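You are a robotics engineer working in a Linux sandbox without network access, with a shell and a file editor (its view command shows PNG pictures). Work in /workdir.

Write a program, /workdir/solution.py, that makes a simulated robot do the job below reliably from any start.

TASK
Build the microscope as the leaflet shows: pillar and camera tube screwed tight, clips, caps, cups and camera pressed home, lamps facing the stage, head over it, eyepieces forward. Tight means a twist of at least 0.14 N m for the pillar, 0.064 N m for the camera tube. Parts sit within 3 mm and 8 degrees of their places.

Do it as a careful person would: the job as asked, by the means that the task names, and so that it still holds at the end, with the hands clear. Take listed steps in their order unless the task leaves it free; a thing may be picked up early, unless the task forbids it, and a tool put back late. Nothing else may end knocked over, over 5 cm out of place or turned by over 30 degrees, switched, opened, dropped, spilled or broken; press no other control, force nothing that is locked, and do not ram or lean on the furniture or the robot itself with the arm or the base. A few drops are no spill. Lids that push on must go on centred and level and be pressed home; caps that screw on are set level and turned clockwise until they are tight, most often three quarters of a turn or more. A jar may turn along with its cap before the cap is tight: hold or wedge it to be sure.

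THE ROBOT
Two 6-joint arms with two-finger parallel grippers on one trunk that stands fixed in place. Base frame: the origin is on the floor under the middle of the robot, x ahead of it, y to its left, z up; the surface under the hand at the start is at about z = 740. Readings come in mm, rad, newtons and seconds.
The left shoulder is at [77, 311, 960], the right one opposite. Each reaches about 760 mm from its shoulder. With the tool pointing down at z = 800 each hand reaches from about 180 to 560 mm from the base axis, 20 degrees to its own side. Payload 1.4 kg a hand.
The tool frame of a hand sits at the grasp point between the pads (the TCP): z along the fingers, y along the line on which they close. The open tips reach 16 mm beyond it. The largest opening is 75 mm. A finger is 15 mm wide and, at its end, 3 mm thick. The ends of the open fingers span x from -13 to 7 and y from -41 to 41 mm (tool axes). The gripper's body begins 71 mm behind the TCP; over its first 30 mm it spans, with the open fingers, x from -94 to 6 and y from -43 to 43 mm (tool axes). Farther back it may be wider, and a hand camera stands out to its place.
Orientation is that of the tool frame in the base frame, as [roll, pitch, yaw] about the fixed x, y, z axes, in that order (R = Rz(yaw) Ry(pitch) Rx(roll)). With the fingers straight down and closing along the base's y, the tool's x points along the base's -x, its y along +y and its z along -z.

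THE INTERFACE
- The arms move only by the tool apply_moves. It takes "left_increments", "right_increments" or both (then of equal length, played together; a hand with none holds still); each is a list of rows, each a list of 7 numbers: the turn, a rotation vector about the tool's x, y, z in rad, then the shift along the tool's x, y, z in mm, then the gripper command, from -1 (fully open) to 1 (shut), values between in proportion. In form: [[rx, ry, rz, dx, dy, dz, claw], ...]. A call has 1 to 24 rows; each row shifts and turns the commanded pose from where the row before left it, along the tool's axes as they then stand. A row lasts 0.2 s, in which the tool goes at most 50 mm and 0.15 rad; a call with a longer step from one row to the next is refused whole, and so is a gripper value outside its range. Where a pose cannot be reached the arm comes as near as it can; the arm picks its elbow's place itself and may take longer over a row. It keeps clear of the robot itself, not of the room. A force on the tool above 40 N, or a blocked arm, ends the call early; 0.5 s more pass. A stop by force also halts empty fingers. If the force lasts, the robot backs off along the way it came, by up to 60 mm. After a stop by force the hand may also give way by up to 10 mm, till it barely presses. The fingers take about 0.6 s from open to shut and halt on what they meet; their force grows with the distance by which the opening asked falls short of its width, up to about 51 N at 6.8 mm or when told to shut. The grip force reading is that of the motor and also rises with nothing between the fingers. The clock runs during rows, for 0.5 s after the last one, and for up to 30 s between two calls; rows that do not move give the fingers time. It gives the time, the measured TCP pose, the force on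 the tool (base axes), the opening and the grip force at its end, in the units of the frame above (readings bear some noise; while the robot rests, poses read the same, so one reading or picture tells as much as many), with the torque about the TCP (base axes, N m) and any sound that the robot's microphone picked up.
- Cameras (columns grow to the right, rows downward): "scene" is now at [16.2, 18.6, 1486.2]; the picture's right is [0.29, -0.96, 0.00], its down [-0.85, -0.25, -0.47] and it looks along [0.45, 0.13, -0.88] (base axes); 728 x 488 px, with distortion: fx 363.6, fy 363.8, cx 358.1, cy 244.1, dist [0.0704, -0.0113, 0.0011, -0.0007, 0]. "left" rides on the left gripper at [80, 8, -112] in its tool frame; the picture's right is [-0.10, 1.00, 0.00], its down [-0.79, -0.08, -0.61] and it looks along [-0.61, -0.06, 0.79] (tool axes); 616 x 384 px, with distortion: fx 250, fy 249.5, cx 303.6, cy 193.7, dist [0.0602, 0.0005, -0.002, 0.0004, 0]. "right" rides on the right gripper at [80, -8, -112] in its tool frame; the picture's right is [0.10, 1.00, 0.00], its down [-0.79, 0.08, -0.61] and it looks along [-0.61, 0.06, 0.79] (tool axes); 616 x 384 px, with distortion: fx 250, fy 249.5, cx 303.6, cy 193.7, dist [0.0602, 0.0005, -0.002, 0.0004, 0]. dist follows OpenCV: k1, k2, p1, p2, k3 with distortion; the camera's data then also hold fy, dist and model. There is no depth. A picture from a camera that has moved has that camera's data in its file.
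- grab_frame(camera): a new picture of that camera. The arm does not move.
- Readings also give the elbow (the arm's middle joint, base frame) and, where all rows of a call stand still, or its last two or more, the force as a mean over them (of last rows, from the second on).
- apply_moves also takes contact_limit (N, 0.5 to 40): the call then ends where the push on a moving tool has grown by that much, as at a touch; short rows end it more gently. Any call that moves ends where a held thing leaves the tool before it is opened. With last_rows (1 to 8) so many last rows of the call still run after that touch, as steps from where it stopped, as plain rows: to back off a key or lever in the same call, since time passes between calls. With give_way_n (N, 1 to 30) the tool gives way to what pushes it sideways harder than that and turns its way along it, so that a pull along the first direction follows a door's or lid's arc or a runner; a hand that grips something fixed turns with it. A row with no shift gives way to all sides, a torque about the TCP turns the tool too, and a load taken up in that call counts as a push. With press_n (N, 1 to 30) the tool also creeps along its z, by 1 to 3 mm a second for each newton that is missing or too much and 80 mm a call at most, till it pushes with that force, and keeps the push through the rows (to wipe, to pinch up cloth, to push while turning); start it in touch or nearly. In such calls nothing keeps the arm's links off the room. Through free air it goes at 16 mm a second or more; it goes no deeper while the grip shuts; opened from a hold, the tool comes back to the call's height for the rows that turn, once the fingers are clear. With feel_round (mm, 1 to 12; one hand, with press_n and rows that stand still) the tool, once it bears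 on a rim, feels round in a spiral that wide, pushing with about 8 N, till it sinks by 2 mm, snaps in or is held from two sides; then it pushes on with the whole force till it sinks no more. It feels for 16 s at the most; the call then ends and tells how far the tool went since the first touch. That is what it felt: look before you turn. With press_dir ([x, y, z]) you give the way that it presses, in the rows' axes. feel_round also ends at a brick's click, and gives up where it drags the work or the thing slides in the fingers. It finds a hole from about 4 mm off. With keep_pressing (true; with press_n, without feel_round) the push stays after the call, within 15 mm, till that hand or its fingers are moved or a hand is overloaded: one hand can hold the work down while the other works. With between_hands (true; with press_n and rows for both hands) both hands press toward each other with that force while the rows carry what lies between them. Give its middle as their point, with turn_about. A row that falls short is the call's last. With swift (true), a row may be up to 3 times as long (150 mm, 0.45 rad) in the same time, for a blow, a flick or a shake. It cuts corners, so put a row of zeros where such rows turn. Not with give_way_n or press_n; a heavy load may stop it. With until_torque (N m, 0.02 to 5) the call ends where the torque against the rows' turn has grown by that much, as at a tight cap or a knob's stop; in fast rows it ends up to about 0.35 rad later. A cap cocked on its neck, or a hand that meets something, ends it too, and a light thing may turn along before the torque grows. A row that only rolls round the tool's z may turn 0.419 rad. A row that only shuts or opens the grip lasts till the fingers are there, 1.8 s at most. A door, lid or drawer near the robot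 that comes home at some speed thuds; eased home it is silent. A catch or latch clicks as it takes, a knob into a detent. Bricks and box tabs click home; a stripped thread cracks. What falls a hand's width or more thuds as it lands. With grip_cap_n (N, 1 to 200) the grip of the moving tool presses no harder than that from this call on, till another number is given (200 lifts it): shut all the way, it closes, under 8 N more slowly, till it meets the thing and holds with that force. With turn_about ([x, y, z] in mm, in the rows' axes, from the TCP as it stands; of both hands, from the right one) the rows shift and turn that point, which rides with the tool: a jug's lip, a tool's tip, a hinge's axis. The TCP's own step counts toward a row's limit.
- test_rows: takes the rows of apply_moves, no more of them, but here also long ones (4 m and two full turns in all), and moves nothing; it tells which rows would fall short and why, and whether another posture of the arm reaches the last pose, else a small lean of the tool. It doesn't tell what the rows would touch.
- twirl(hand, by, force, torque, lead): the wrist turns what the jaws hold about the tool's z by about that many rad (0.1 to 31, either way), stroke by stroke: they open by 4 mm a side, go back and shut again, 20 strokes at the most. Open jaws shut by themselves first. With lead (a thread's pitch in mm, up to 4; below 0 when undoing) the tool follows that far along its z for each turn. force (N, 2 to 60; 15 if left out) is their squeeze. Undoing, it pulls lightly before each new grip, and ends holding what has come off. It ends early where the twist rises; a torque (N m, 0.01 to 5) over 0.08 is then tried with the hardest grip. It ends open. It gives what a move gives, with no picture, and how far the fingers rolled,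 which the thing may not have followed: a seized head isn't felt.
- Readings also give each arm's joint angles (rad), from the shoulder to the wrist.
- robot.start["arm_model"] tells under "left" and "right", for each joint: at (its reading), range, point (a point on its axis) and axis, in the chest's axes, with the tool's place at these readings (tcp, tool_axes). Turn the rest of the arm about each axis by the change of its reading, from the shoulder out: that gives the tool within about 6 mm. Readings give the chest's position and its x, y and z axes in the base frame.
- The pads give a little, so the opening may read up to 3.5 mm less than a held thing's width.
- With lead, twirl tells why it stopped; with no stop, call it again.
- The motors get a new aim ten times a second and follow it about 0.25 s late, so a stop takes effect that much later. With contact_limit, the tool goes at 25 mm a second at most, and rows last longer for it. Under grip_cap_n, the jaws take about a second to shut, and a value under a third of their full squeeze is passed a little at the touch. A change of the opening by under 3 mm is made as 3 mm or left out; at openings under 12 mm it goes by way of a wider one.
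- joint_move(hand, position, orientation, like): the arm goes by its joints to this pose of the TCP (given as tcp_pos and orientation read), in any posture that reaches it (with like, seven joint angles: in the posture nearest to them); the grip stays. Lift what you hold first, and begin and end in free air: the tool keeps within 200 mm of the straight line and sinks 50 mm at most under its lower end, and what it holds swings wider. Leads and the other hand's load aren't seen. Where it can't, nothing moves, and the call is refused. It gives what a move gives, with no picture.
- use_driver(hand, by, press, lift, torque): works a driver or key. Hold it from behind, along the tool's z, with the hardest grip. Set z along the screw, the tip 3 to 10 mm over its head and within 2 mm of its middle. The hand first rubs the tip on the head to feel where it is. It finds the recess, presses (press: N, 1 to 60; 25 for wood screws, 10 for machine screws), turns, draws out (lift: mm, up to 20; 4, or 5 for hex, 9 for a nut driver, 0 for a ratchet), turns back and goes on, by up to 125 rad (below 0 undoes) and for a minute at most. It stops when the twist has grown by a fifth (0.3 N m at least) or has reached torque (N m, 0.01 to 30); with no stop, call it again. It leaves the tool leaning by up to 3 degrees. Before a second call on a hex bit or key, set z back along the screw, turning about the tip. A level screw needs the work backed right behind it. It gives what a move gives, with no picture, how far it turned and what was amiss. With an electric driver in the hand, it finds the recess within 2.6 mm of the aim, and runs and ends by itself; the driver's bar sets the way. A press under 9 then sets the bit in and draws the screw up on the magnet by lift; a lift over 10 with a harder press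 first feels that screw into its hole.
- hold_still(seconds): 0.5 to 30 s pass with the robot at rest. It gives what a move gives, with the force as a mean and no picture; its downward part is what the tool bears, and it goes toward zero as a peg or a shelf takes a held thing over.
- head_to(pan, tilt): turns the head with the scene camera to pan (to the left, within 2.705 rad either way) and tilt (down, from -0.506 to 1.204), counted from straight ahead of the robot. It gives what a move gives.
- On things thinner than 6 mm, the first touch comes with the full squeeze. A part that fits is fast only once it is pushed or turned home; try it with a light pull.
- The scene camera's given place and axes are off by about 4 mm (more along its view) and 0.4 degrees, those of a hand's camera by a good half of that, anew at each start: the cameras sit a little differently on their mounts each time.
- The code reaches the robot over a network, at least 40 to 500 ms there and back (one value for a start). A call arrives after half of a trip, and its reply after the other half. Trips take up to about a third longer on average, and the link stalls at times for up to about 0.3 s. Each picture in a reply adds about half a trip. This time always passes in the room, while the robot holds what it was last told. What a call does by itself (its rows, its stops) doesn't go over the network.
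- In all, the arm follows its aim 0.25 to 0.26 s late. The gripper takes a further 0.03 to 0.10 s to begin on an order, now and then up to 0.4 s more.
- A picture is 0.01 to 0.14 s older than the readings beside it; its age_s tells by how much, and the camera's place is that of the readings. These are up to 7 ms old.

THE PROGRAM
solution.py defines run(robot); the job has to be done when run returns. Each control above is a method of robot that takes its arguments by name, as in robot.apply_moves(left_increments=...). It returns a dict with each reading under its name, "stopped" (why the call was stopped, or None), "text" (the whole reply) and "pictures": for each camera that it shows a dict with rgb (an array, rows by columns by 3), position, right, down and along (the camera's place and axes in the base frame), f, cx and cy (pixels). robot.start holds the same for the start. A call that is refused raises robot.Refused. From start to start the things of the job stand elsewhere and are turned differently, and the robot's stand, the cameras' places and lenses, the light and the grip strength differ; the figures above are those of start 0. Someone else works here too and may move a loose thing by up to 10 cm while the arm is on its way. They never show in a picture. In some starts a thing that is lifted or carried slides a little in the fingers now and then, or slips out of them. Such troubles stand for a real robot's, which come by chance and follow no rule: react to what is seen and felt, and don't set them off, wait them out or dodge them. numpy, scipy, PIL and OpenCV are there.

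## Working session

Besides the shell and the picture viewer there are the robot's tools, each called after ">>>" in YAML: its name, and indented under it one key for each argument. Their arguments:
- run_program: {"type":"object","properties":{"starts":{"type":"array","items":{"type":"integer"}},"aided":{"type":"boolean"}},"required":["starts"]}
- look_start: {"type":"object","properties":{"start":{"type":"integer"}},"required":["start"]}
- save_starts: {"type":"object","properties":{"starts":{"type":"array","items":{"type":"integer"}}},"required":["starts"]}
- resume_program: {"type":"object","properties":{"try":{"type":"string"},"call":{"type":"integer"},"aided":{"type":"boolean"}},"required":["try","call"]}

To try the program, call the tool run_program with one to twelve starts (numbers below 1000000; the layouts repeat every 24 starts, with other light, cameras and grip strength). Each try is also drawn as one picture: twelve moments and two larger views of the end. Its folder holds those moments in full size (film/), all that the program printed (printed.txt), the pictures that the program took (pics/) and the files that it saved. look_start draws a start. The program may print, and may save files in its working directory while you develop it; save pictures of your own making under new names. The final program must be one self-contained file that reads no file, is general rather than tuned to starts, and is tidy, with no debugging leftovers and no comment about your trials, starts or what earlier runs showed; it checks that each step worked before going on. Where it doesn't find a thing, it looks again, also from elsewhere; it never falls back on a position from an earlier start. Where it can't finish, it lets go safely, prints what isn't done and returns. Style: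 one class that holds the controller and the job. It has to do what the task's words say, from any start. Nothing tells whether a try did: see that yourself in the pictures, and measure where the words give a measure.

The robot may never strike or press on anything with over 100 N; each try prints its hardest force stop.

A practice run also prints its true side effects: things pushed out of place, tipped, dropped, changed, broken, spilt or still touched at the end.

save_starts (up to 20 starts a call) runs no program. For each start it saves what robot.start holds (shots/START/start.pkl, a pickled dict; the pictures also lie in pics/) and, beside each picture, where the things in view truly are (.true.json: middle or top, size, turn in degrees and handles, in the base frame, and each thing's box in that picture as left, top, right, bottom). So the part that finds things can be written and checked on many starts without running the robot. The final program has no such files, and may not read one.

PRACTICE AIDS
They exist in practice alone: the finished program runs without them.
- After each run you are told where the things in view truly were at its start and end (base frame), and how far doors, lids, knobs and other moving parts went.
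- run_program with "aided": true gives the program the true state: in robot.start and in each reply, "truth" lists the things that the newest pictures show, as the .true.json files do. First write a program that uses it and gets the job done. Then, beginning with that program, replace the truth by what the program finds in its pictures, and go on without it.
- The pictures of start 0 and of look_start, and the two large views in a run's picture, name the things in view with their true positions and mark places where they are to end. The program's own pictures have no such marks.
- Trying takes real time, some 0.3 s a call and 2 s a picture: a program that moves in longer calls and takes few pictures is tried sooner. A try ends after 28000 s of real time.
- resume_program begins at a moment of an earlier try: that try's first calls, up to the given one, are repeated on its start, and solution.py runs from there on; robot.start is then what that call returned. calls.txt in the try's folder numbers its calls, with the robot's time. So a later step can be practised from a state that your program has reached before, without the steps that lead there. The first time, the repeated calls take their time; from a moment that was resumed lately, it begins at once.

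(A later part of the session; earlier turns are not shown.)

View /workdir/tmp/m.png

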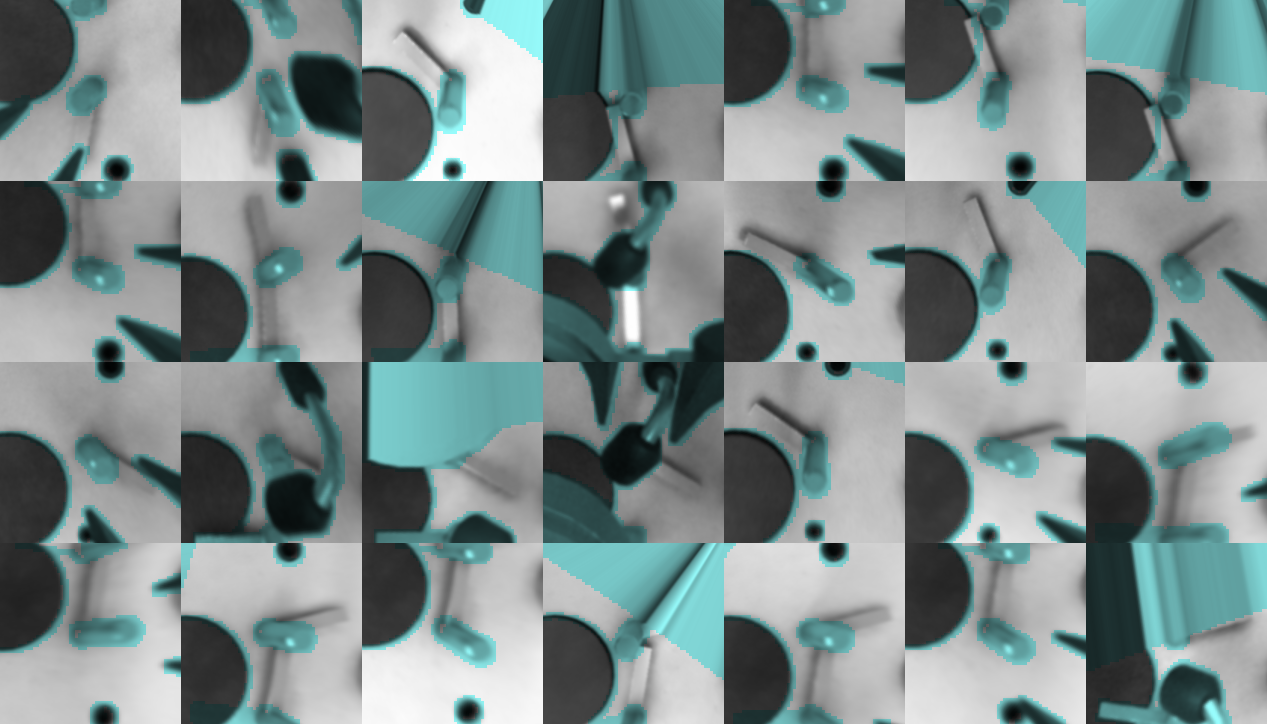

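```bash
cd /workdir; f(){ awk -v a=$2 -v b=$3 '{n=($1=="SOUND"||$1=="STOP"||$1=="REACH")?$2:$1} n>=a && n<=b' runs/036_start$1/log.txt | cut -c1-170 | sed 's/heard: //'; }; f 13 355 396; echo; f 13 528 600; echo; f 7 520 585
```

```text
358 watch (0.76 0.53) (0.80 0.76) [-3.4  1.9 11.7]  ~[ 1.5 -2.7  0.1] t2/2 y129.0 z776.0
360 poised [0. 0.] [0.3 0.2 0.3|-0.1 -0.1 0.1]
362 dipped 8.30 [-1.3 -0.1  5.4]
363 push 3 [-1.3 -0.8  2.7] [ 0.9 -0.4  2.6]
365 watch (0.62 0.59) (0.77 0.74) [-1.3  0.2  1.8]  ~[ 1.1 -2.8 -0.6] t1/0 y129.0 z767.0
368 push 6.00 [-0.5  0.2  0.2] [-0.3 -0.6  7.3]
369 push 9.00 [-0.5 -0.6 -0.2] [-3.   0.3  9.9]
370 push 12.00 [-0.3 -0.2 -0.2] [-2.9  1.   9.8]
   SOUND 371 snap snap
371 push 15.00 [-1.2 -0.8 -1.2] [-4.3  0.3 10. ]
372 push 4 [-1.7 -0.5 -2.2] [-0.4 -0.6  1.8]
375 confirm clip 0.81 [-0.4  0.2 -0.1] tilt 1.91 yaw 104.77 ~[0. 0. 0.] t0/0 y12.0 z760.0
378 bearing clip -14.42 12.16 18.00 ~[0. 0. 0.] t0/0 y12.0 z760.0
378 confirm clip 0.23 [-0.4  0.2 -0.1] tilt 1.92 yaw 104.77
381 bearing clip 11.86 12.06 9.00 ~[0. 0. 0.] t0/0 y12.0 z760.0
381 confirm clip 0.55 [-0.5  0.4  0. ] tilt 1.47 yaw 115.28
381 stroke clip left [-115.3    0. ] 0.94 37.21 [ 0.  -0.   9.5]
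384 review scene (None)
385 review left (0.70) ~[ 0.   0.6 -0.5] t1/0 y129.0 z765.0
387 review left (0.69) ~[-0.1  0.8 -0.5] t1/0 y129.0 z765.0
394 grasp clip [-0.5 0.1 -0.5|0.9 0.2 0.3] 9.50 10.80
395 swivel [-108.1    0. ] [-107.7    0. ] -0.16

   SOUND 528 snap snap
528 stamped 12.00 [-0.2 -0.2 0.7|0.2 -0.1 0.1] [-1.9  0.7 11.5]
529 stamped 4 [-0.0 -0.7 0.6|0.1 0.0 0.1] [ 5.1 -0.9  0. ]
531 bearing clip 41.73 44.11 351.00 ~[0. 0. 0.] t0/0 y12.0 z760.0
531 confirm clip 0.72 [-0.5  0.  -0.1] tilt 1.49 yaw 12.47
531 stroke clip left [-12.5   0. ] 1.00 28.68 [-0.   0.   9.5]
534 review scene (0.64)
535 review left (0.74) ~[ 0.  -0.2 -0.8] t1/0 y24.0 z765.0
537 review left (0.72) ~[-0.  -0.2 -0.8] t1/0 y24.0 z765.0
541 grasp clip [0.3 0.3 -0.2|-0.3 0.4 -0.2] 9.50 10.80
542 swivel [-12.8   0. ] [-11.6   0. ] -0.22
   SOUND 543 pop pop
546 bearing clip 38.57 39.99 9.00 ~[0. 0. 0.] t0/0 y12.0 z760.0
546 confirm clip 0.73 [-0.8  0.  -0.2] tilt 1.43 yaw 12.75
546 stamp left 30.00
550 review left (0.73) ~[-0.2 -0.2  0.2] t2/0 y24.0 z764.0
   SOUND 552 snap snap
553 stamped 3 [-0.3 0.3 0.8|-0.2 0.4 0.2] [-3.6  0.9  5.1]
554 stamped 6.00 [-0.3 0.3 0.2|-0.1 0.4 0.2] [-0.4 -0.2  8. ]
555 stamped 9.00 [-0.3 0.6 -0.4|-0.1 0.3 0.1] [-4.   1.5 10.8]
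556 stamped 12.00 [-0.3 0.4 -0.3|-0.1 0.3 0.1] [-3.4  0.5 11.8]
557 stamped 15.00 [-0.4 0.0 -0.4|-0.0 0.3 0.1] [-6.1  1.4 10.8]
558 stamped 18.00 [-0.3 0.4 -1.1|0.1 0.1 0.1] [ 1.1  0.2 10.6]
559 stamped 21.00 [-0.5 0.4 -1.2|0.2 0.2 0.1] [-3.6  0.1 10.8]
560 stamped 24.00 [-0.0 -0.6 -0.6|0.1 0.1 0.0] [-3.5  1.1 11.8]
561 stamped 4 [-1.0 -0.4 -0.6|0.1 0.4 0.1] [-3.1  0.8  2.4]
563 bearing clip 41.83 41.83 0.00 ~[0. 0. 0.] t0/0 y12.0 z760.0
563 confirm clip 0.72 [-0.3  0.  -0.6] tilt 1.34 yaw 12.17
563 TROUBLE the clip has not snapped in
566 stamp left 30.00
569 review left (0.68) ~[ 0.  0. -1.] t2/0 y24.0 z765.0
572 stamped 3 [0.6 0.6 2.2|0.1 -0.2 0.0] [-5.4  1.5  4.3]
573 stamped 6.00 [1.0 0.7 1.7|0.1 -0.3 0.0] [0.3 0.5 8.1]
574 stamped 9.00 [0.6 -0.2 0.9|0.1 -0.3 -0.1] [-1.4  0.6 10.6]
575 stamped 12.00 [0.4 0.0 0.9|0.2 -0.2 -0.1] [-3.5  2.2 10. ]
576 stamped 15.00 [0.8 0.7 1.1|0.4 -0.3 0.0] [-2.   0.8 10.5]
577 stamped 18.00 [0.5 1.3 0.4|0.6 -0.2 -0.1] [ 0.1 -0.4 11.5]
578 stamped 21.00 [0.6 0.3 0.9|0.8 -0.3 -0.2] [ 0.6 -0.3  9.9]
579 stamped 24.00 [0.2 -0.8 0.6|0.8 -0.1 -0.3] [-3.4  0.6 11.7]
580 stamped 4 [0.2 0.1 0.9|0.8 0.0 -0.2] [ 1.5 -0.6  3.3]
582 bearing clip 28.80 28.85 351.00 ~[0. 0. 0.] t0/0 y12.0 z760.0
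582 confirm clip 0.68 [-0.3  0.2 -0.6] tilt 2.95 yaw 11.48
582 TROUBLE the clip has not snapped in
585 stamp left 37.50
588 review left (0.83) ~[-0.4  0.2 -0.3] t2/0 y24.0 z765.0
592 stamped 3 [-1.4 -2.5 -0.3|-0.0 0.5 -0.2] [-0.7  1.5  5.2]
593 stamped 6.00 [-0.5 -1.0 -0.1|-0.3 0.4 0.1] [-0.1  0.5  8.8]
594 stamped 9.00 [-0.6 -0.5 -0.3|-0.3 0.3 0.2] [ 0.5  0.4 11. ]
595 stamped 12.00 [-0.8 -0.6 -0.8|-0.3 0.3 0.1] [-5.8  1.4 10.3]
596 stamped 15.00 [-0.8 -1.4 -0.8|-0.2 0.3 0.1] [ 1.5  1.5 11.3]
597 stamped 18.00 [-1.0 -2.2 -0.6|-0.3 0.3 -0.0] [-0.3  0.8 11.6]
598 stamped 21.00 [-1.1 -2.4 -0.6|-0.4 0.3 -0.0] [-1.3 -0.3 11.8]
599 stamped 24.00 [-1.1 -1.5 -1.1|-0.6 0.4 0.1] [-2.5  1.3 10.6]
600 stamped 4 [-0.8 -1.7 0.3|-0.7 0.4 0.0] [-2.9 -0.4  2.8]

526 grasp clip [-0.0 0.6 -0.1|-0.4 0.1 0.1] 9.60 10.80
   SOUND 527 pop pop
527 swivel [54.8  0. ] [54.9  0. ] 0.05
531 bearing clip -26.35 9.10 342.00 ~[0. 0. 0.] t0/0 y-92.0 z760.0
531 confirm clip 0.18 [0.2 0.9 0.1] tilt 4.43 yaw 0.08
534 bearing clip -5.95 6.70 54.00 ~[0. 0. 0.] t0/0 y-92.0 z760.0
534 MOVED clip 0.36 0.56 [-0.1 -0.1 -4.3|-0.5 1.1 -0.2]
534 confirm clip 0.68 [ 0.6  0.5 -4.7] tilt 3.67 yaw -0.39
536 bearing clip -2.66 3.19 306.00 ~[0. 0. 0.] t0/0 y-92.0 z760.0
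536 confirm clip 0.21 [ 0.6  0.5 -4.7] tilt 3.67 yaw -0.40
536 stamp left 22.50
539 review left (0.52) ~[-2.7 -6.7 -7. ] t4/0 y-119.0 z766.0
547 STRAINED (0.00 2.00 2.00 71.00 1.00 -0.00)
549 stamped 3 [4.7 -2.9 2.6|-1.1 -1.0 -0.1] [-2.1  0.7  3.2]
550 stamped 6.00 [6.7 -4.1 -3.8|-1.0 -1.5 -0.0] [0.3 0.6 4.2]
551 stamped 9.00 [8.7 -5.0 -6.6|-1.1 -1.8 0.0] [-2.5  1.   4.5]
552 stamped 12.00 [9.3 -5.2 -6.0|-1.1 -1.9 0.0] [ 3.9 -2.7  5. ]
553 stamped 15.00 [8.9 -5.9 -6.5|-1.2 -1.9 -0.1] [ 1.7 -1.2  8.7]
554 stamped 18.00 [8.7 -6.2 -6.9|-1.1 -1.9 -0.1] [ 2.5 -1.6  6.7]
555 stamped 21.00 [8.7 -5.4 -7.1|-1.0 -1.8 0.0] [ 4.5 -3.4  7.7]
556 stamped 4 [8.5 -5.3 -7.6|-0.9 -1.6 0.1] [0.2 0.  0. ]
558 bearing clip 1.70 2.23 153.00 ~[0. 0. 0.] t0/0 y-92.0 z760.0
558 confirm clip 0.49 [-0.1 -0.  -6.1] tilt 0.22 yaw -0.27
561 bearing clip -1.74 2.10 108.00 ~[0. 0. 0.] t0/0 y-92.0 z760.0
561 confirm clip 0.45 [-0.1 -0.1 -6.7] tilt 0.79 yaw -0.22
563 bearing clip 3.76 4.75 243.00 ~[0. 0. 0.] t0/0 y-92.0 z760.0
563 confirm clip 0.51 [-0.  -0.  -6.3] tilt 0.66 yaw -0.19
563 TROUBLE the clip has not snapped in
565 stamp right 30.00
569 review right (0.27) ~[-1.8 -4.5 -7.6] t1/0 y-111.0 z766.0
578 STRAINED (2.00 45.00 2.00 27.00 -17.00 0.00)
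580 stamped 3 [5.6 3.3 1.5|0.8 -1.1 0.0] [-2.  -1.8  2.9]
581 stamped 6.00 [8.2 4.3 -2.3|1.1 -1.8 -0.1] [2.3 1.  3.2]
582 stamped 9.00 [9.8 5.3 -6.7|1.2 -2.0 -0.1] [-1.1 -0.2  4. ]
583 stamped 12.00 [9.6 4.7 -7.0|1.2 -2.0 -0.1] [-0.7 -1.   3.6]
584 stamped 4 [10.1 4.7 -5.3|1.1 -2.0 -0.2] [ 3.9  2.9 -1.2]
```

```bash
cd /workdir; cat > dev/f.sh <<'EOF'
#!/bin/bash
# f.sh RUN START A B : log excerpt
awk -v a=$3 -v b=$4 '{n=($1=="SOUND"||$1=="STOP"||$1=="REACH")?$2:$1} n>=a && n<=b' /workdir/runs/$1_start$2/log.txt | cut -c1-${W:-170} | sed 's/heard: //; s/  */ /g'
EOF
chmod +x dev/f.sh; dev/f.sh 036 16 328 392; echo; dev/f.sh 036 17 196 235; echo; dev/f.sh 036 17 347 504
```

```text
328 bearing clip -8.03 6.55 72.00 ~[0. 0. 0.] t0/0 y-86.0 z760.0
328 confirm clip 0.34 [-0.1 -0.3 -0.1] tilt 1.08 yaw 0.80
328 == DONE clip 
328 == SAVED clip clock 696 cpu 126 real 1026
328 plan clip 12.43 ((left 12.55) (right 45.02))
331 review scene (0.49)
332 review left (0.55) ~[-3.6 2. 0.8] t90/90 y53.0 z748.0
336 review left (0.75) ~[-3.7 2. 0.7] t90/90 y53.0 z748.0
346 STRAINED (1.00 49.00 10.00 -19.00 -15.00 0.00)
347 TROUBLE something is in the way at the clip
351 plan clip 12.49 ((left 60.00))
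354 review scene (None)
355 review left (0.38) ~[-2.7 1.9 0.7] t90/90 y53.0 z748.0
357 review left (0.73) ~[-2.9 1.9 0.7] t91/90 y53.0 z748.0
369 grasp clip [-0.4 0.2 -1.2|-0.2 0.6 0.5] 0.00 10.80
371 TROUBLE the clip is not in the grip
374 SEARCH False (clip)
384 find clip 1.15 0.90 False False
384 find clip 0.95 1.04 True False
391 find clip 1.15 0.92 False False
391 find clip 0.95 0.92 False False
391 find clip 0.75 0.92 True False
391 SEARCHED (clip[-79. 21. -0.]) MB 356
391 == SAVED search clock 841 cpu 158 real 1183
391 plan clip inf ()
391 TROUBLE no hand reaches the clip and its seat
391 plan clip inf ()
391 TROUBLE no hand reaches the clip and its seat
391 plan clip inf ()
391 TROUBLE no hand reaches the clip and its seat
391 plan clip inf ()
391 TROUBLE no hand reaches the clip and its seat
391 plan clip inf ()
391 TROUBLE no hand reaches the clip and its seat
391 plan clip inf ()
391 TROUBLE no hand reaches the clip and its seat
391 == FAILED clip no hand reaches the clip and its seat
391 == SAVED clip clock 841 cpu 175 real 1223
391 plan lamp 9.00 ((left 45.10) (left 82.10))

196 bedded [ 0.3 -0.7 -0.1] 0.67 ~[-0.7 1.1 -0.3] t1/0 y-69.0 z761.0
196 == DONE plate 
196 == SAVED plate clock 492 cpu 67 real 665
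196 plan clip 11.25 ((left 2.45) (left 59.99))
199 review scene (0.45)
200 review left (0.55) ~[-0.8 1.4 -1.2] t93/90 y49.0 z745.0
202 review left (0.58) ~[-0.9 1.4 -1.2] t93/90 y49.0 z745.0
218 grasp clip [-2.6 1.8 -2.3|0.6 0.4 0.0] 9.60 10.80
220 MOVED clip 0.55 0.57 [0.2 -0.8 -1.2|-11.5 -24.0 1.4]
220 review left (0.64) ~[ 0.5 -0.7 -3. ] t67/90 y-129.0 z769.0
220 held 0.64 9.60
223 review scene (0.66)
224 review left (0.61) ~[-1.9 1. -2.2] t77/99 y-128.0 z772.0
224 held 0.61 9.60
229 down [-2.8 1.5 0.3|0.9 1.1 -0.1]
232 review left (0.71) ~[-1.1 3.4 3.1] t78/90 y-1.0 z745.0
232 TROUBLE the clip could not be laid down flat
234 SEARCH False (clip)

347 bearing clip 0.30 4.02 63.00 ~[0. 0. 0.] t0/0 y-90.0 z760.0
347 confirm clip 0.42 [-0.1 0.1 -0.1] tilt 1.57 yaw 1.11
347 == DONE clip 
347 == SAVED clip clock 831 cpu 113 real 1036
347 plan clip inf ()
347 room sleeve 1
350 review scene (None)
351 review left (0.85) ~[ 3.2 2. -0.4] t1/0 y-96.0 z775.0
353 review left (0.85) ~[ 3.2 2. -0.4] t1/0 y-96.0 z775.0
358 grasp sleeve [0.5 -0.1 -0.3|-0.2 -0.0 0.1] 31.00 32.00
360 review left (0.85) ~[3.6 2.2 0.4] t0/1 y-96.0 z795.0
360 held 0.85 31.00
364 review scene (None)
365 review left (0.86) ~[-4.4 0.2 0.6] t0/1 y143.0 z795.0
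365 held 0.86 31.00
370 down [0.1 0.7 0.1|0.0 -0.1 0.1]
373 review left (0.84) ~[-4.1 -1.2 -0.2] t2/0 y143.0 z775.0
373 plan clip 19.30 ((left 45.05) (left 59.99))
377 review scene (None)
378 review left (0.45) ~[ 3.7 1.8 -0.9] t91/90 y17.0 z745.0
381 review left (0.31) ~[ 3.7 1.8 -0.9] t91/90 y17.0 z745.0
401 grasp clip [-1.7 0.6 -2.3|-0.0 0.9 0.4] 15.40 10.80
403 TROUBLE the clip is not in the grip
406 SEARCH False (clip)
418 find clip 1.15 1.19 True True
426 find clip 1.15 1.33 True True
426 SEARCHED () MB 451
426 == SAVED search clock 1001 cpu 127 real 1182
426 plan clip 17.30 ((left 37.49))
429 review scene (None)
430 review left (0.26) ~[ 3.5 2.2 -0.8] t89/90 y23.0 z745.0
430 TROUBLE the clip has been moved
432 SEARCH False (clip)
444 find clip 1.15 1.21 True True
453 find clip 1.15 1.28 True True
453 SEARCHED () MB 451
453 == SAVED search clock 1077 cpu 134 real 1244
453 plan clip 19.79 ((left 37.49))
456 review scene (None)
457 review left (0.28) ~[ 4.2 2.6 -0.7] t89/90 y23.0 z745.0
459 review left (0.28) ~[ 4.2 2.6 -0.7] t89/90 y23.0 z745.0
473 grasp clip [0.6 -0.4 -0.6|-0.1 0.4 0.2] 0.00 10.80
 REACH 474 ['left hand out of reach, approached as far as the arm can: row 1 (row 1: the arm is stretched; short by 0.0 mm and 0.052 rad)']
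474 TROUBLE the left arm stopped: out of reach
478 plan clip 22.79 ((left 37.49))
481 review scene (None)
482 review left (0.00) ~[-69.9 -6.4 -0.7] t89/90 y133.0 z745.0
482 TROUBLE the clip has been moved
484 SEARCH False (clip)
495 find clip 1.15 1.24 True True
503 find clip 1.15 1.29 True True
503 SEARCHED () MB 451
503 == SAVED search clock 1193 cpu 144 real 1332
503 plan clip inf ()
503 TROUBLE no hand reaches the clip and its seat
503 plan clip inf ()
503 TROUBLE no hand reaches the clip and its seat
503 plan clip inf ()
503 TROUBLE no hand reaches the clip and its seat
503 plan clip inf ()
503 TROUBLE no hand reaches the clip and its seat
503 == FAILED clip no hand reaches the clip and its seat
503 == SAVED clip clock 1193 cpu 152 real 1340
503 plan lamp 4.88 ((left 44.97))
```

```bash
cd /workdir; cat src/h_space.py
```

```text
# ---------------------------------------------------------------- free room, and the ways through it

FAR = 30.0
OTHER = {"left": "right", "right": "left"}
PARK = np.array([0, -0.7, 1.6, 0.3, 0, 0])
SIGHT = np.linspace([18, 0, -15], [70, 0, -115], 9)
PADDED = RADII + np.concatenate([np.clip((10 - BALLS[:, 2]) * 0.04, 0, 6), np.full(len(RADII) - len(BALLS), 10)])


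class Space:
    """What one arm may run into. Postures are true joint angles, and a gap is never counted as more than FAR.

    For plans, the other arm is taken to be parked."""

    def __init__(self, belief, hand, without=(), parked=False):
        self.hand, self.foot, self.mat, self.floor, self.failed = hand, belief.foot(hand), belief.mat, belief.floor, belief.failed
        self.bend = belief.bend(hand, belief.read[hand])
        self.solids = [(thing.shape, belief.pose(thing)) for thing in belief.things
                       if thing not in without and thing.holder != hand]
        self.solids += [(BENCH, frame([0, self.mat[0, 1], TABLE])), (TRUNK, np.eye(4))]
        other = OTHER[hand]
        self.other = apply(belief.foot(other), balls(other, PARK if parked else belief.posture(other), belief.width[other]))

    def postures(self, tools):
        return backward(self.hand, inverse(self.foot) @ tools)

    def tools(self, postures):
        return self.foot @ forward(self.hand, postures)

    def slack(self, postures):
        return slack(postures - self.bend)

    def gap(self, points, radii, solids=None):
        """The least gap between the surroundings and each row of balls."""
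        gaps = np.minimum(points[..., 2] - self.floor, (self.mat[1] + 8 - points[..., :2]).min(-1)) - radii
        shape, gaps, points = gaps.shape, gaps.ravel(), points.reshape(-1, 3)
        radii = np.broadcast_to(radii, shape).ravel()
        low, high = points.min(0) - radii.max() - FAR, points.max(0) + radii.max() + FAR
        for solid, pose in self.solids if solids is None else solids:
            middle, reach = apply(pose, solid.middle), np.abs(pose[:3, :3]) @ (solid.high - solid.middle)
            if (middle + reach > low).all() and (middle - reach < high).all():
                near = np.flatnonzero(points[:, 2] - radii < middle[2] + reach[2] + FAR)
                near = near[(np.abs(points[near] - middle) - reach).max(1) < radii[near] + FAR]
                gaps[near] = np.minimum(gaps[near], solid.distance((points[near] - pose[:3, 3]) @ pose[:3, :3]) - radii[near])
        near = np.flatnonzero(SIDE[self.hand] * points[:, 1] - radii < (SIDE[self.hand] * self.other[:, 1] + RADII).max() + FAR)
        if len(near):
            big = RADII > 12
            apart = cdist(points[near], self.other[big]) - RADII[big] - 15
            gaps[near] = np.minimum(gaps[near], apart.min(1) - radii[near])
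        return np.minimum(gaps.reshape(shape), FAR)

    def clearance(self, postures, width, load=None):
        """The gaps that the fingertips leave, and those of the rest of the arm with its load (a shape and its pose)."""
        gaps = self.gap(apply(self.foot, balls(self.hand, postures, width)), PADDED)
        tips = np.flatnonzero(BALLS[:, 2] > -10)
        rest = np.delete(gaps, tips, -1).min(-1)
        if load is not None:
            rest = np.minimum(rest, self.gap(spread(self.tools(postures) @ load[1], load[0].sparse), 2).min(-1))
        return gaps[..., tips].min(-1), rest

    def passable(self, start, end, width, load, margin, grace=0):
        """Whether the joints may go straight from one posture to another. Near the ends the margin shrinks to the gap
        that there is, which may then stay for a stretch of grace."""
        ends = self.tools(np.linspace(start, end, 6))
        far = np.linalg.norm(np.diff(ends[:, :3, 3], axis=0), axis=1).sum() + 150 * np.abs(end - start)[3:].max()
        share = np.linspace(0, 1, int(far / 20) + 3)
        gaps = np.minimum(*self.clearance(start + share[:, None] * (end - start), width, load))
        needed = gaps[[0, -1], None] + 0.1 * np.maximum(far * np.array([share, 1 - share]) - grace, 0)
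        return (gaps >= np.minimum(margin, needed.min(0) - 1)).all()

    def route(self, start, end, width, load=None):
        """Postures that lead from one posture to another, or None."""
        if self.passable(start, end, width, load, 20):
            return [end]
        random, ends = np.random.default_rng(1), self.tools(np.array([start, end]))
        steps = (unit(random.normal(0, 1, (2, 14, 3)) + Z - ends[:, None, :3, 2]) * random.uniform(30, 150, (2, 14, 1)))
        steps[:, :3], steps[:, 3:5] = np.outer([40, 80, 140], [-0.3, 0, 1]), -ends[:, None, :3, 2] * [[40], [90]]
        near = self.postures(frames(ends[:, None, :3, 3] + steps, ends[:, None, :3, :3])).reshape(-1, 6)
        share = random.uniform(0, 1, (300, 1))
        vias = start + share * (end - start)
        vias += random.uniform(0, 0.8, (300, 1)) * (PARK - vias) * [0.3, 1, 1, 1, 0.5, 0] + random.normal(0, 0.2, (300, 6))
        vias = np.vstack([near[self.slack(near) > 0.05], vias[self.slack(vias) > 0.1]])
        nodes = np.vstack([start, end, vias[np.minimum(*self.clearance(vias, width, load)) > 12][:90]])
        lengths = cdist(nodes * [3, 3, 2, 1, 1, 0.5], nodes * [3, 3, 2, 1, 1, 0.5]) + 0.3
        for margin, grace in ((20, 0), (9, 0), (9, 35)):
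            graph, checked = lengths.copy(), set()
            for _ in range(250):
                cost, before = dijkstra(graph, indices=1, return_predecessors=True)
                if not np.isfinite(cost[0]):
                    break
                path = [0]
                while path[-1] != 1:
                    path.append(before[path[-1]])
                for a, b in zip(path, path[1:]):
                    if (a, b) not in checked and not self.passable(nodes[a], nodes[b], width, load, margin, grace):
                        graph[a, b] = graph[b, a] = np.inf
                        break
                    checked.add((a, b))
                else:
                    return list(nodes[path[1:]])
        return None

    def access(self, grips, tools, out, spare, exact=True, graze=0.3):
        """What it costs to take or leave a part at each row of tool poses, one for each of its grips, when the part
        leaves along out, the fingers open by spare and the margins round the gripper may be cut into by graze."""
        costs, open_ = np.full(tools.shape[:2], np.inf), tools[..., 2, 2] < 0.2
        tools, which = tools[open_], np.nonzero(open_)[1]
        stages = np.stack([tools, tools @ frame(-35 * Z), frames(tools[:, :3, 3] + out, tools[:, :3, :3])], 1)
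        postures = self.postures(stages)
        room = self.slack(postures).min(1)
        cost = np.where(room > 0.045 - 0.02 * graze, grips.costs[which] + 0.12 / np.maximum(room, 0.01), np.inf)
        cost += 3 * np.maximum(1.15 - postures[:, 0, 2], 0)
        for failed in self.failed:
            cost += 3 * np.maximum(1 - np.linalg.norm((tools - failed) * [1, 1, 1, 0.02], axis=(1, 2)), 0)
        good = np.flatnonzero(np.isfinite(cost))
        if len(good):
            low = (spread(tools[good], BALLS[:, :3])[..., 2] - PADDED[:len(BALLS)]).min(1)
            cost[good[low < TABLE - graze]] = np.inf
        for stage in range(3 if exact else 0):
            good = np.flatnonzero(np.isfinite(cost))
            if len(good):
                tips, rest = self.clearance(postures[good, stage], np.minimum(grips.widths + spare, 75)[which[good]])
                squeeze = 1.5 / (np.maximum(rest, -0.8) + 1.5) + 1 / (np.maximum(tips, -0.5) + 1.5)
                cost[good] += np.where((tips > -graze) & (rest > 0.5 - 2 * graze), squeeze * (1 if stage == 0 else 0.4), np.inf)
        good = np.flatnonzero(np.isfinite(cost) & exact)
        if len(good):
            cost[good] += np.clip(-self.gap(spread(tools[good], SIGHT), 8, self.solids[:-2]).min(1) / 6, 0, 1.5)
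        costs[open_] = cost
        return costs


class Stop:
    """A pose that a part may be taken from or left at, with its twins and what each grip of each hand costs there.

    With skews, the fingers may come at the part turned by so much about the vertical; it swings in as they shut."""

    def __init__(self, kind, poses, out, cost=0.0, seated=False, skews=(0,)):
        self.grips, self.out, self.cost, self.seated, self.exact = Grips.of(kind), out, cost, seated, False
        self.poses, self.skews = np.repeat(poses, len(skews), 0), np.tile(skews, len(poses))
        self.spares = np.minimum(self.grips.spares, 7 if seated else 14) + 30 * max(skews)

    def tools(self, twins=slice(None)):
        tools, turns = self.poses[twins, None] @ self.grips.tools, spin(2, self.skews[twins])[..., None, :, :]
        points = spread(self.poses[twins], self.grips.points)
        return frames(points - (turns @ points[..., None])[..., 0], turns) @ tools if self.skews.any() else tools

    def rate(self, spaces, exact, graze=0.3):
        costs = np.hstack([space.access(self.grips, self.tools(), self.out, self.spares, exact, graze) for space in spaces])
        costs += 6 * np.abs(self.skews)[:, None] + np.where(np.tile(self.grips.weak, len(spaces)) & self.seated, np.inf, 0)
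        self.exact, self.twin, self.costs = exact, costs.argmin(0), costs.min(0) + (0 if exact else 0.9)


class Leg:
    """One hand takes a part at one stop and leaves it at the next. The tool's pose as it comes (take), once the part
    has lined up (grip) and the pinched point count from the part, whose pose is this one at first and goal at last."""

    def __init__(self, hand, grip, pose, start, twin, end, end_twin):
        grips, own = start.grips, inverse(pose) @ start.poses[twin]
        self.hand, self.start, self.end, self.width, self.spare = hand, start, end, grips.widths[grip], start.spares[grip]
        self.take, self.grip = inverse(pose) @ start.tools([twin])[0, grip], own @ grips.tools[grip]
        self.point, self.goal = apply(own, grips.points[grip]), end.poses[end_twin] @ inverse(own)


def free_spots(belief, part, clear):
    """Places on the mat with the most room round them, spread over what the arms reach and away from points to keep clear."""
    low, high = belief.mat
    grid = np.mgrid[max(low[0] + 45, 240):600:20, low[1] + 60:high[1] - 60:20].reshape(2, -1).T
    room = np.full(len(grid), 140.0)
    for thing in belief.things:
        if thing is not part:
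            room = np.minimum(room, cdist(grid, apply(belief.pose(thing), thing.shape.cloud[::3])[:, :2]).min(1))
    for point in clear:
        room[np.linalg.norm(grid - point[:2], axis=1) < 150] = 0
    room -= np.hypot(*(part.shape.high - part.shape.middle)[:2]) if part.kind not in ("lamp", "clip") else part.shape.radius
    room = np.minimum(room, np.minimum(high[1] - grid[:, 1], 200) - 70)
    spots = []
    for wish in ((380, 0), (300, 0), (460, 0), (380, 130), (380, -130), (400, 300), (400, -300), (300, 200), (300, -200)):
        merit = np.where(room > 10, np.minimum(room, 70) - 0.3 * np.linalg.norm(grid - wish, axis=1), -np.inf)
        for spot in spots:
            merit[np.linalg.norm(grid - spot, axis=1) < 45] = -np.inf
        if np.isfinite(merit.max()):
            spots.append(grid[merit.argmax()])
    return spots


def table_stops(belief, part, clear=()):
    """The ways to lay a part on free places of the mat: as is usual for it, or as it lies now."""
    ups, now = RESTS[part.kind], resting(part.kind, belief.pose(part)[2, :3])[2, :3]
    if all(abs(now[2] - up[2]) > 0.3 if part.kind in ROUND else angle(now, resting(part.kind, up)[2, :3]) > 0.5 for up in ups):
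        ups = ups + [now]
    return [Stop(part.kind, twins(part.kind, resting(part.kind, up, spot, yaw)), 25 * Z, 2.0)
            for spot in free_spots(belief, part, clear) for up in ups
            for yaw in np.arange(1 if part.kind in ROUND and up is Z else 12) * 4 * STEP]


def last_resorts(belief, part):
    """Ways to leave a held part just over the mat that suit the grip as it is; the lower it then lies the better."""
    stops, spots = [], free_spots(belief, part, ())
    for tilt in np.arange(-3, 3) * 12 * DEG:
        tool = frame(axes=spin(1, math.pi + tilt))
        pose = tool @ part.pose
        pose = shifted(pose, -apply(pose, part.shape.centre) * [1, 1, 0])
        low = min(apply(pose, part.shape.cloud)[:, 2].min(), (apply(tool, BALLS[:, :3])[:, 2] - PADDED[:len(BALLS)]).min())
        poses = [frames([*spot, TABLE - low], spin(2, np.arange(12) * 4 * STEP)) @ pose for spot in spots]
        stops += [Stop(part.kind, there, 25 * Z, 0.5 * (apply(pose, part.shape.centre)[2] - low)) for there in poses]
    return stops


def seat_stops(belief, part, seat):
    """The seat as a stop; a part that swivels there may also be put in turned, at a cost."""
    pose = belief.pose(seat.parent) @ seat.pose @ frame(seat.drop * Z)
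    out = pose[:3, 2] * (seat.entry + 12)
    if seat.kind not in SWIVELS:
        return [Stop(seat.kind, about_z(pose, np.arange(24) * 2 * STEP) if seat.kind in ROUND else twins(seat.kind, pose), out, 0, True)]
    stops, space = [], Space(belief, "left", [part, seat.parent], True)
    for yaw in np.arange(-11, 13) * 2 * STEP:
        sweep = about_z(pose, np.linspace(0, yaw, int(abs(yaw) / STEP) + 1))
        above = SHAPES[seat.kind].sparse[SHAPES[seat.kind].sparse[:, 2] > 1]
        gaps = space.gap(spread(sweep, above), 0).min(1)
        if gaps.min() >= min(gaps[0] - 0.3, 3):
            stops.append(Stop(seat.kind, sweep[-1:], out, 1.5 + abs(yaw) if yaw else 0, True))
    return stops


def plan(belief, part, goals, hands=tuple(SIDE)):
    """The cheapest way of a part to one of these stops, over the table where need be. Gives its cost and its legs."""
    kind, count = part.kind, len(Grips.of(part.kind).tools)
    spaces, pose = [Space(belief, hand, [part], True) for hand in hands], belief.pose(part)
    stops, best = [None] + goals, (np.inf, [])
    for stop in stops[1:]:
        stop.rate(spaces, False)
    for by_table, skewed in ((False, False), (True, False), (True, True)):
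        if skewed or not by_table:
            skews = np.arange(-4, 5) * 10 * DEG if skewed and not (kind in ROUND and abs(pose[2, 2]) > 0.7) else (0,)
            stops[0] = Stop(kind, twins(kind, pose), Z * (45 if kind == "head" else 25), skews=skews)
            stops[0].rate([Space(belief, hand, (), True) for hand in hands] if skewed else spaces, True, 1.2)
        else:
            for stop in table_stops(belief, part):
                stop.rate(spaces, False)
                stops.append(stop)
        while True:
            costs, fees = np.array([stop.costs for stop in stops]), np.array([stop.cost for stop in stops])
            final = np.array([stop in goals for stop in stops])
            total, trails = np.where(np.arange(len(stops)) == 0, 0, np.inf), [[] for _ in stops]
            for _ in range(4 if by_table else 1):
                holding = np.where(final, np.inf, total)[:, None] + costs
                reached = holding.min(0) + costs + fees[:, None]
                trails = [trails[holding[:, grip].argmin()] + [(holding[:, grip].argmin(), grip, i)]
                          if reached[i, grip] < total[i] else trails[i] for i, grip in enumerate(reached.argmin(1))]
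                total = np.minimum(total, reached.min(1))
            end = np.where(final, total, np.inf).argmin()
            unsure = [stops[i] for _, _, i in trails[end] if not stops[i].exact]
            if not unsure:
                break
            unsure[-1].rate(spaces, True)
        if final[end] and np.isfinite(total[end]):
            best = total[end], [Leg(hands[grip // count], grip % count, stops[a].poses[0] if a else pose, stops[a], stops[a].twin[grip],
                                    stops[b], stops[b].twin[grip]) for a, grip, b in trails[end]]
        if best[0] < (12 if by_table else 6):
            break
    return best


def neighbours(belief, part):
    """The loose parts within a gripper's width of a part, nearest first; those within a finger's; those in its way up."""
    gaps, upon, pose = {}, [], belief.pose(part)
    for thing in belief.of(*HANDLES):
        if thing is not part and thing.holder is None and not thing.lost:
            cloud = apply(thing.pose, thing.shape.cloud)
            gaps[thing] = part.shape.distance(apply(inverse(pose), cloud)).min()
            if gaps[thing] < 20 and any(part.shape.distance(apply(inverse(pose), cloud - h * Z)).min() < min(gaps[thing], 0) - 1
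                                        for h in range(2, 22, 2)):
                upon.append(thing)
    return *(sorted((thing for thing in gaps if gaps[thing] < most), key=gaps.get) for most in (100, 18)), upon


def best_goal(belief, part, stops):
    """The cost, the stop and the pose at which a held part is best left, with the grip as it truly is."""
    space, tool = Space(belief, part.holder), inverse(part.pose)
    grip = SimpleNamespace(costs=np.zeros(1), widths=np.array([belief.width[part.holder] + 1]))
    best = (np.inf, None, None)
    for stop in stops:
        poses = stop.poses
        if part.kind in ROUND and len(poses) == 2:
            poses = about_z(poses[0], np.arange(48) * STEP)
            poses = poses[np.abs((poses @ tool)[:, 2, 1]) < 0.3]
        if len(poses):
            costs = space.access(grip, (poses @ tool)[:, None], stop.out, 7, graze=1.8)[:, 0] + stop.cost
            if costs.min() < best[0]:
                best = costs.min(), stop, poses[costs.argmin()]
    return best


def swung(belief, part, turns):
    """The move in the room of a seated part that turns by one angle about its own axis and by another with its bearer."""
    move = np.eye(4)
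    for thing, turn in zip((part, part.holder), turns):
        move = turned(move, turn * belief.pose(thing)[:3, 2], belief.pose(thing)[:3, 3])
    return move


def best_stroke(belief, part, turns):
    """The grip that best turns a seated part and its bearer by these angles, or by as much of them as one stroke can.

    Gives a leg and the share of the angles that the stroke does; or None."""
    pose, grips, count = belief.pose(part), Grips.of(part.kind), max(math.ceil(np.abs(turns * [1, 2]).max() / STEP - 1e-6), 1)
    if part.kind in ROUND:
        starts = about_z(pose, np.arange(48) * math.copysign(STEP, turns[0]))
        cases, rows = [(starts, [part])], (np.arange(48)[:, None] + np.arange(count + 1)) % 48
    else:
        starts, rows, riders = pose[None], np.arange(count + 1)[None], [part]
        for _ in range(2):
            riders += [thing for thing in belief.things if thing.holder in riders]
        own, whole = (np.array([swung(belief, part, share * turns * way) @ pose for share in np.linspace(0, 1, count + 1)])
                      for way in ([1, 0], [1, 1]))
        cases = [(starts, [part]), (own, riders)] + [(whole, riders + [part.holder])] * bool(turns[1])
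    stop, lean = Stop(part.kind, starts, np.zeros(3)), 1 + grips.tools[:, 2, 2]
    for spare in (14, 8):
        stop.spares, best = np.minimum(grips.spares, spare), (np.inf,)
        for hand in SIDE:
            costs = functools.reduce(np.maximum, (Space(belief, hand, without, True).access(
                grips, poses[:, None] @ grips.tools, np.zeros(3), stop.spares) for poses, without in cases))
            costs = np.maximum.accumulate(costs[rows], 1)[:, 1:] + 2 * lean + 2.5 * count / np.arange(1, count + 1)[:, None]
            best = min(best, (costs.min(), hand, *np.unravel_index(costs.argmin(), costs.shape)))
        if len(best) > 1:
            _, hand, twin, length, grip = best
            return Leg(hand, grip, pose, stop, twin, stop, twin), (length + 1) / count
    return None


def best_stamp(belief, part, hands=tuple(SIDE)):
    """The hand and the tool's pose, in a seated part's frame, that bring both fingertips to bear on its top; or None."""
    height, width = TOPS[part.kind]
    tilts = np.repeat(np.arange(-8, 6) * STEP, 24)
    axes = spin(2, np.tile(np.arange(24) * 2 * STEP, 14)) @ spin(1, math.pi + tilts)
    corners = np.column_stack([np.clip(2.2 - 80 * tilts, -7, 7.5), 0 * tilts, 16.2 + 0 * tilts])
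    tools = frames(height * Z - (axes @ corners[..., None])[..., 0], axes)
    stamps = SimpleNamespace(widths=np.full(len(tools), width), costs=2 * tilts ** 2)
    pose = belief.pose(part)
    spots = frames([(0, 0, 0), *(45 * way + 4 * Z for way in (X, Y, -X, -Y) if part.kind == "plate")], np.eye(3))
    costs = np.array([Space(belief, hand, [part], True).access(stamps, pose @ spots[:, None] @ tools, 12 * pose[:3, 2], 0).max(0)
                      for hand in hands])
    which, best = np.unravel_index(costs.argmin(), costs.shape)
    return (hands[which], tools[best]) if np.isfinite(costs.min()) else None
```

```bash
cd /workdir/dev; S=330 C=4 python show.py 036_start16 '332:clip*1.6' '336:clip*1.3' '357:clip*1.3' '357:clip*1.3!'; cp ../tmp/m.png ../tmp/a.png; S=330 C=4 python show.py 036_start17 '202:clip*1.3' '381:clip*1.3' '430:clip*1.3!' '459:clip*1.3'; python -c "
import cv2,numpy as np
cv2.imwrite('/workdir/tmp/m.png',np.vstack([cv2.imread('/workdir/tmp/a.png'),cv2.imread('/workdir/tmp/m.png')]))"; cd ..; awk '$1>=336 && $1<=370' runs/036_start16/joints.txt | cut -c1-150 | sed 's/  */ /g'
```

```text
337 l lag [ 4. 19. -0. -2. 6. 9.] fr [ 4. 15. 9. 6. 7. 7.] tcp [442.9 489.1 775.1] w 45.5 f [-1. -1.1 2.5]
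338 l lag [ 5. 25. 5. 1. 4. 0.] fr [ 4. 15. 9. 6. 7. 7.] tcp [442.1 489.3 774. ] w 45.5 f [-1.8 -1.9 3.8]
339 l lag [ 8. 13. 23. -18. 1. 0.] fr [ 4. 15. 9. 6. 7. 7.] tcp [442.8 489.6 774.4] w 45.5 f [ 1.3 -0.7 4. ]
340 l lag [ 10. 12. 26. -17. 0. 0.] fr [ 4. 15. 9. 6. 7. 7.] tcp [442.2 489.4 774. ] w 45.5 f [ 2.9 -2.1 4.9]
341 l lag [12. 20. 17. -1. 0. 0.] fr [ 4. 15. 9. 6. 7. 7.] tcp [441.9 489.3 773.6] w 45.5 f [ 2.2 -1.1 5.8]
342 l lag [ 11. 11. 28. -14. 1. 6.] fr [ 4. 15. 9. 6. 7. 7.] tcp [441.3 489.7 773.8] w 45.5 f [ 2.4 -1.2 4.4]
343 l lag [ 8. 20. 18. 2. -7. 1.] fr [ 4. 15. 9. 6. 7. 7.] tcp [441.3 489.7 773.5] w 45.5 f [ 2.6 -0.7 5.1]
344 l lag [ 4. 28. 11. 6. -10. 0.] fr [ 4. 15. 9. 6. 7. 7.] tcp [441.3 489.7 773.5] w 45.5 f [ 0.7 -1.3 4.4]
345 l lag [ 3. 34. 4. 9. -13. 0.] fr [ 4. 15. 9. 6. 7. 7.] tcp [441.1 490. 773.5] w 45.5 f [-0.1 -1.4 4.7]
346 l lag [ 1. 49. 10. -19. -15. 0.] fr [ 4. 15. 9. 6. 7. 7.] tcp [441.9 490.5 773.7] w 45.5 f [-2.2 -1.6 8.1]
347 l lag [-0. 4. 1. -4. -2. -0.] fr [ 4. 15. 9. 6. 7. 7.] tcp [441.7 490.2 774.4] w 45.5 f [ 1.1 -0.1 0.8]
348 l lag [ -7. -19. -7. 7. -3. -12.] fr [ 4. 14. 9. 6. 7. 7.] tcp [438.1 486.8 807.5] w 45.5 f [-0.7 0.4 -2. ]
351 l lag [-5. -4. 1. -9. -2. -6.] fr [ 4. 5. 9. 11. 6. 7.] tcp [ 301.8 297.7 1416.5] w 45.5 f [-0.4 -0.3 1.1]
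353 l lag [ 3. 15. -4. 8. -10. 4.] fr [ 4. 16. 9. 7. 9. 7.] tcp [457.2 472.6 795. ] w 45.5 f [-3.5 -0.7 1.7]
356 l lag [ 4. 15. 3. 0. -10. 7.] fr [ 4. 16. 8. 7. 9. 7.] tcp [448.7 480.8 777.1] w 45.5 f [ 0.2 -0.9 1.5]
358 l lag [ 4. 3. 18. -18. -15. 8.] fr [ 4. 15. 8. 7. 9. 7.] tcp [448. 484.6 772.7] w 45.5 f [-0.1 0. 1.2]
359 l lag [ 2. 12. -1. -2. -11. 5.] fr [ 4. 15. 8. 7. 9. 7.] tcp [446. 486.4 767.6] w 45.5 f [-5.5 -0.7 1.3]
360 l lag [ 6. 16. -0. -7. 5. 6.] fr [ 4. 15. 8. 7. 9. 7.] tcp [445.8 487. 766.1] w 45.5 f [-0.1 -2.4 1.7]
361 l lag [ 11. 5. -0. -10. 19. 7.] fr [ 4. 15. 8. 7. 9. 7.] tcp [445.3 488.4 765.9] w 45.5 f [-0.4 -1.6 1.6]
362 l lag [ 14. 3. -0. -10. 26. 2.] fr [ 4. 15. 8. 7. 9. 7.] tcp [445.1 488.6 765. ] w 45.5 f [ 1.6 -2.3 1.8]
363 l lag [ 13. 3. 7. -14. 23. 0.] fr [ 4. 15. 8. 7. 9. 7.] tcp [445.1 488.7 765.9] w 45.5 f [-0.6 -2.6 1.9]
364 l lag [ 4. 1. 17. -25. 1. 0.] fr [ 4. 15. 8. 7. 9. 7.] tcp [444.8 489.4 765. ] w 45.5 f [ 3.9 -1. 2.6]
365 l lag [ 2. 0. 18. -26. 6. 2.] fr [ 4. 15. 8. 7. 9. 7.] tcp [445.1 489.1 765.1] w 45.5 f [ 3. -0.5 1.4]
366 l lag [ 3. 0. 11. -22. 15. 0.] fr [ 4. 15. 8. 7. 9. 7.] tcp [444.9 488.6 765.1] w 45.5 f [-0.2 0.4 0.5]
367 l lag [ 7. 0. 5. -22. 26. 0.] fr [ 4. 15. 8. 7. 9. 7.] tcp [445.3 488.6 765. ] w 45.5 f [ 0.6 -0.1 1.5]
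368 l lag [ 8. 0. 1. -17. 33. 0.] fr [ 4. 15. 8. 7. 9. 7.] tcp [445.1 488.4 764.6] w 45.5 f [ 1.9 -0.3 1.6]
369 l lag [ 7. 12. 1. -3. 26. -2.] fr [ 4. 15. 8. 6. 9. 7.] tcp [449.8 488.9 767.8] w 0.0 f [ 0.4 -0.5 2.1]
370 l lag [ 5. 10. 1. 2. 14. -3.] fr [ 4. 15. 8. 6. 9. 7.] tcp [450.4 488.3 766.1] w 46.5 f [-0.7 -0.5 1.2]
```

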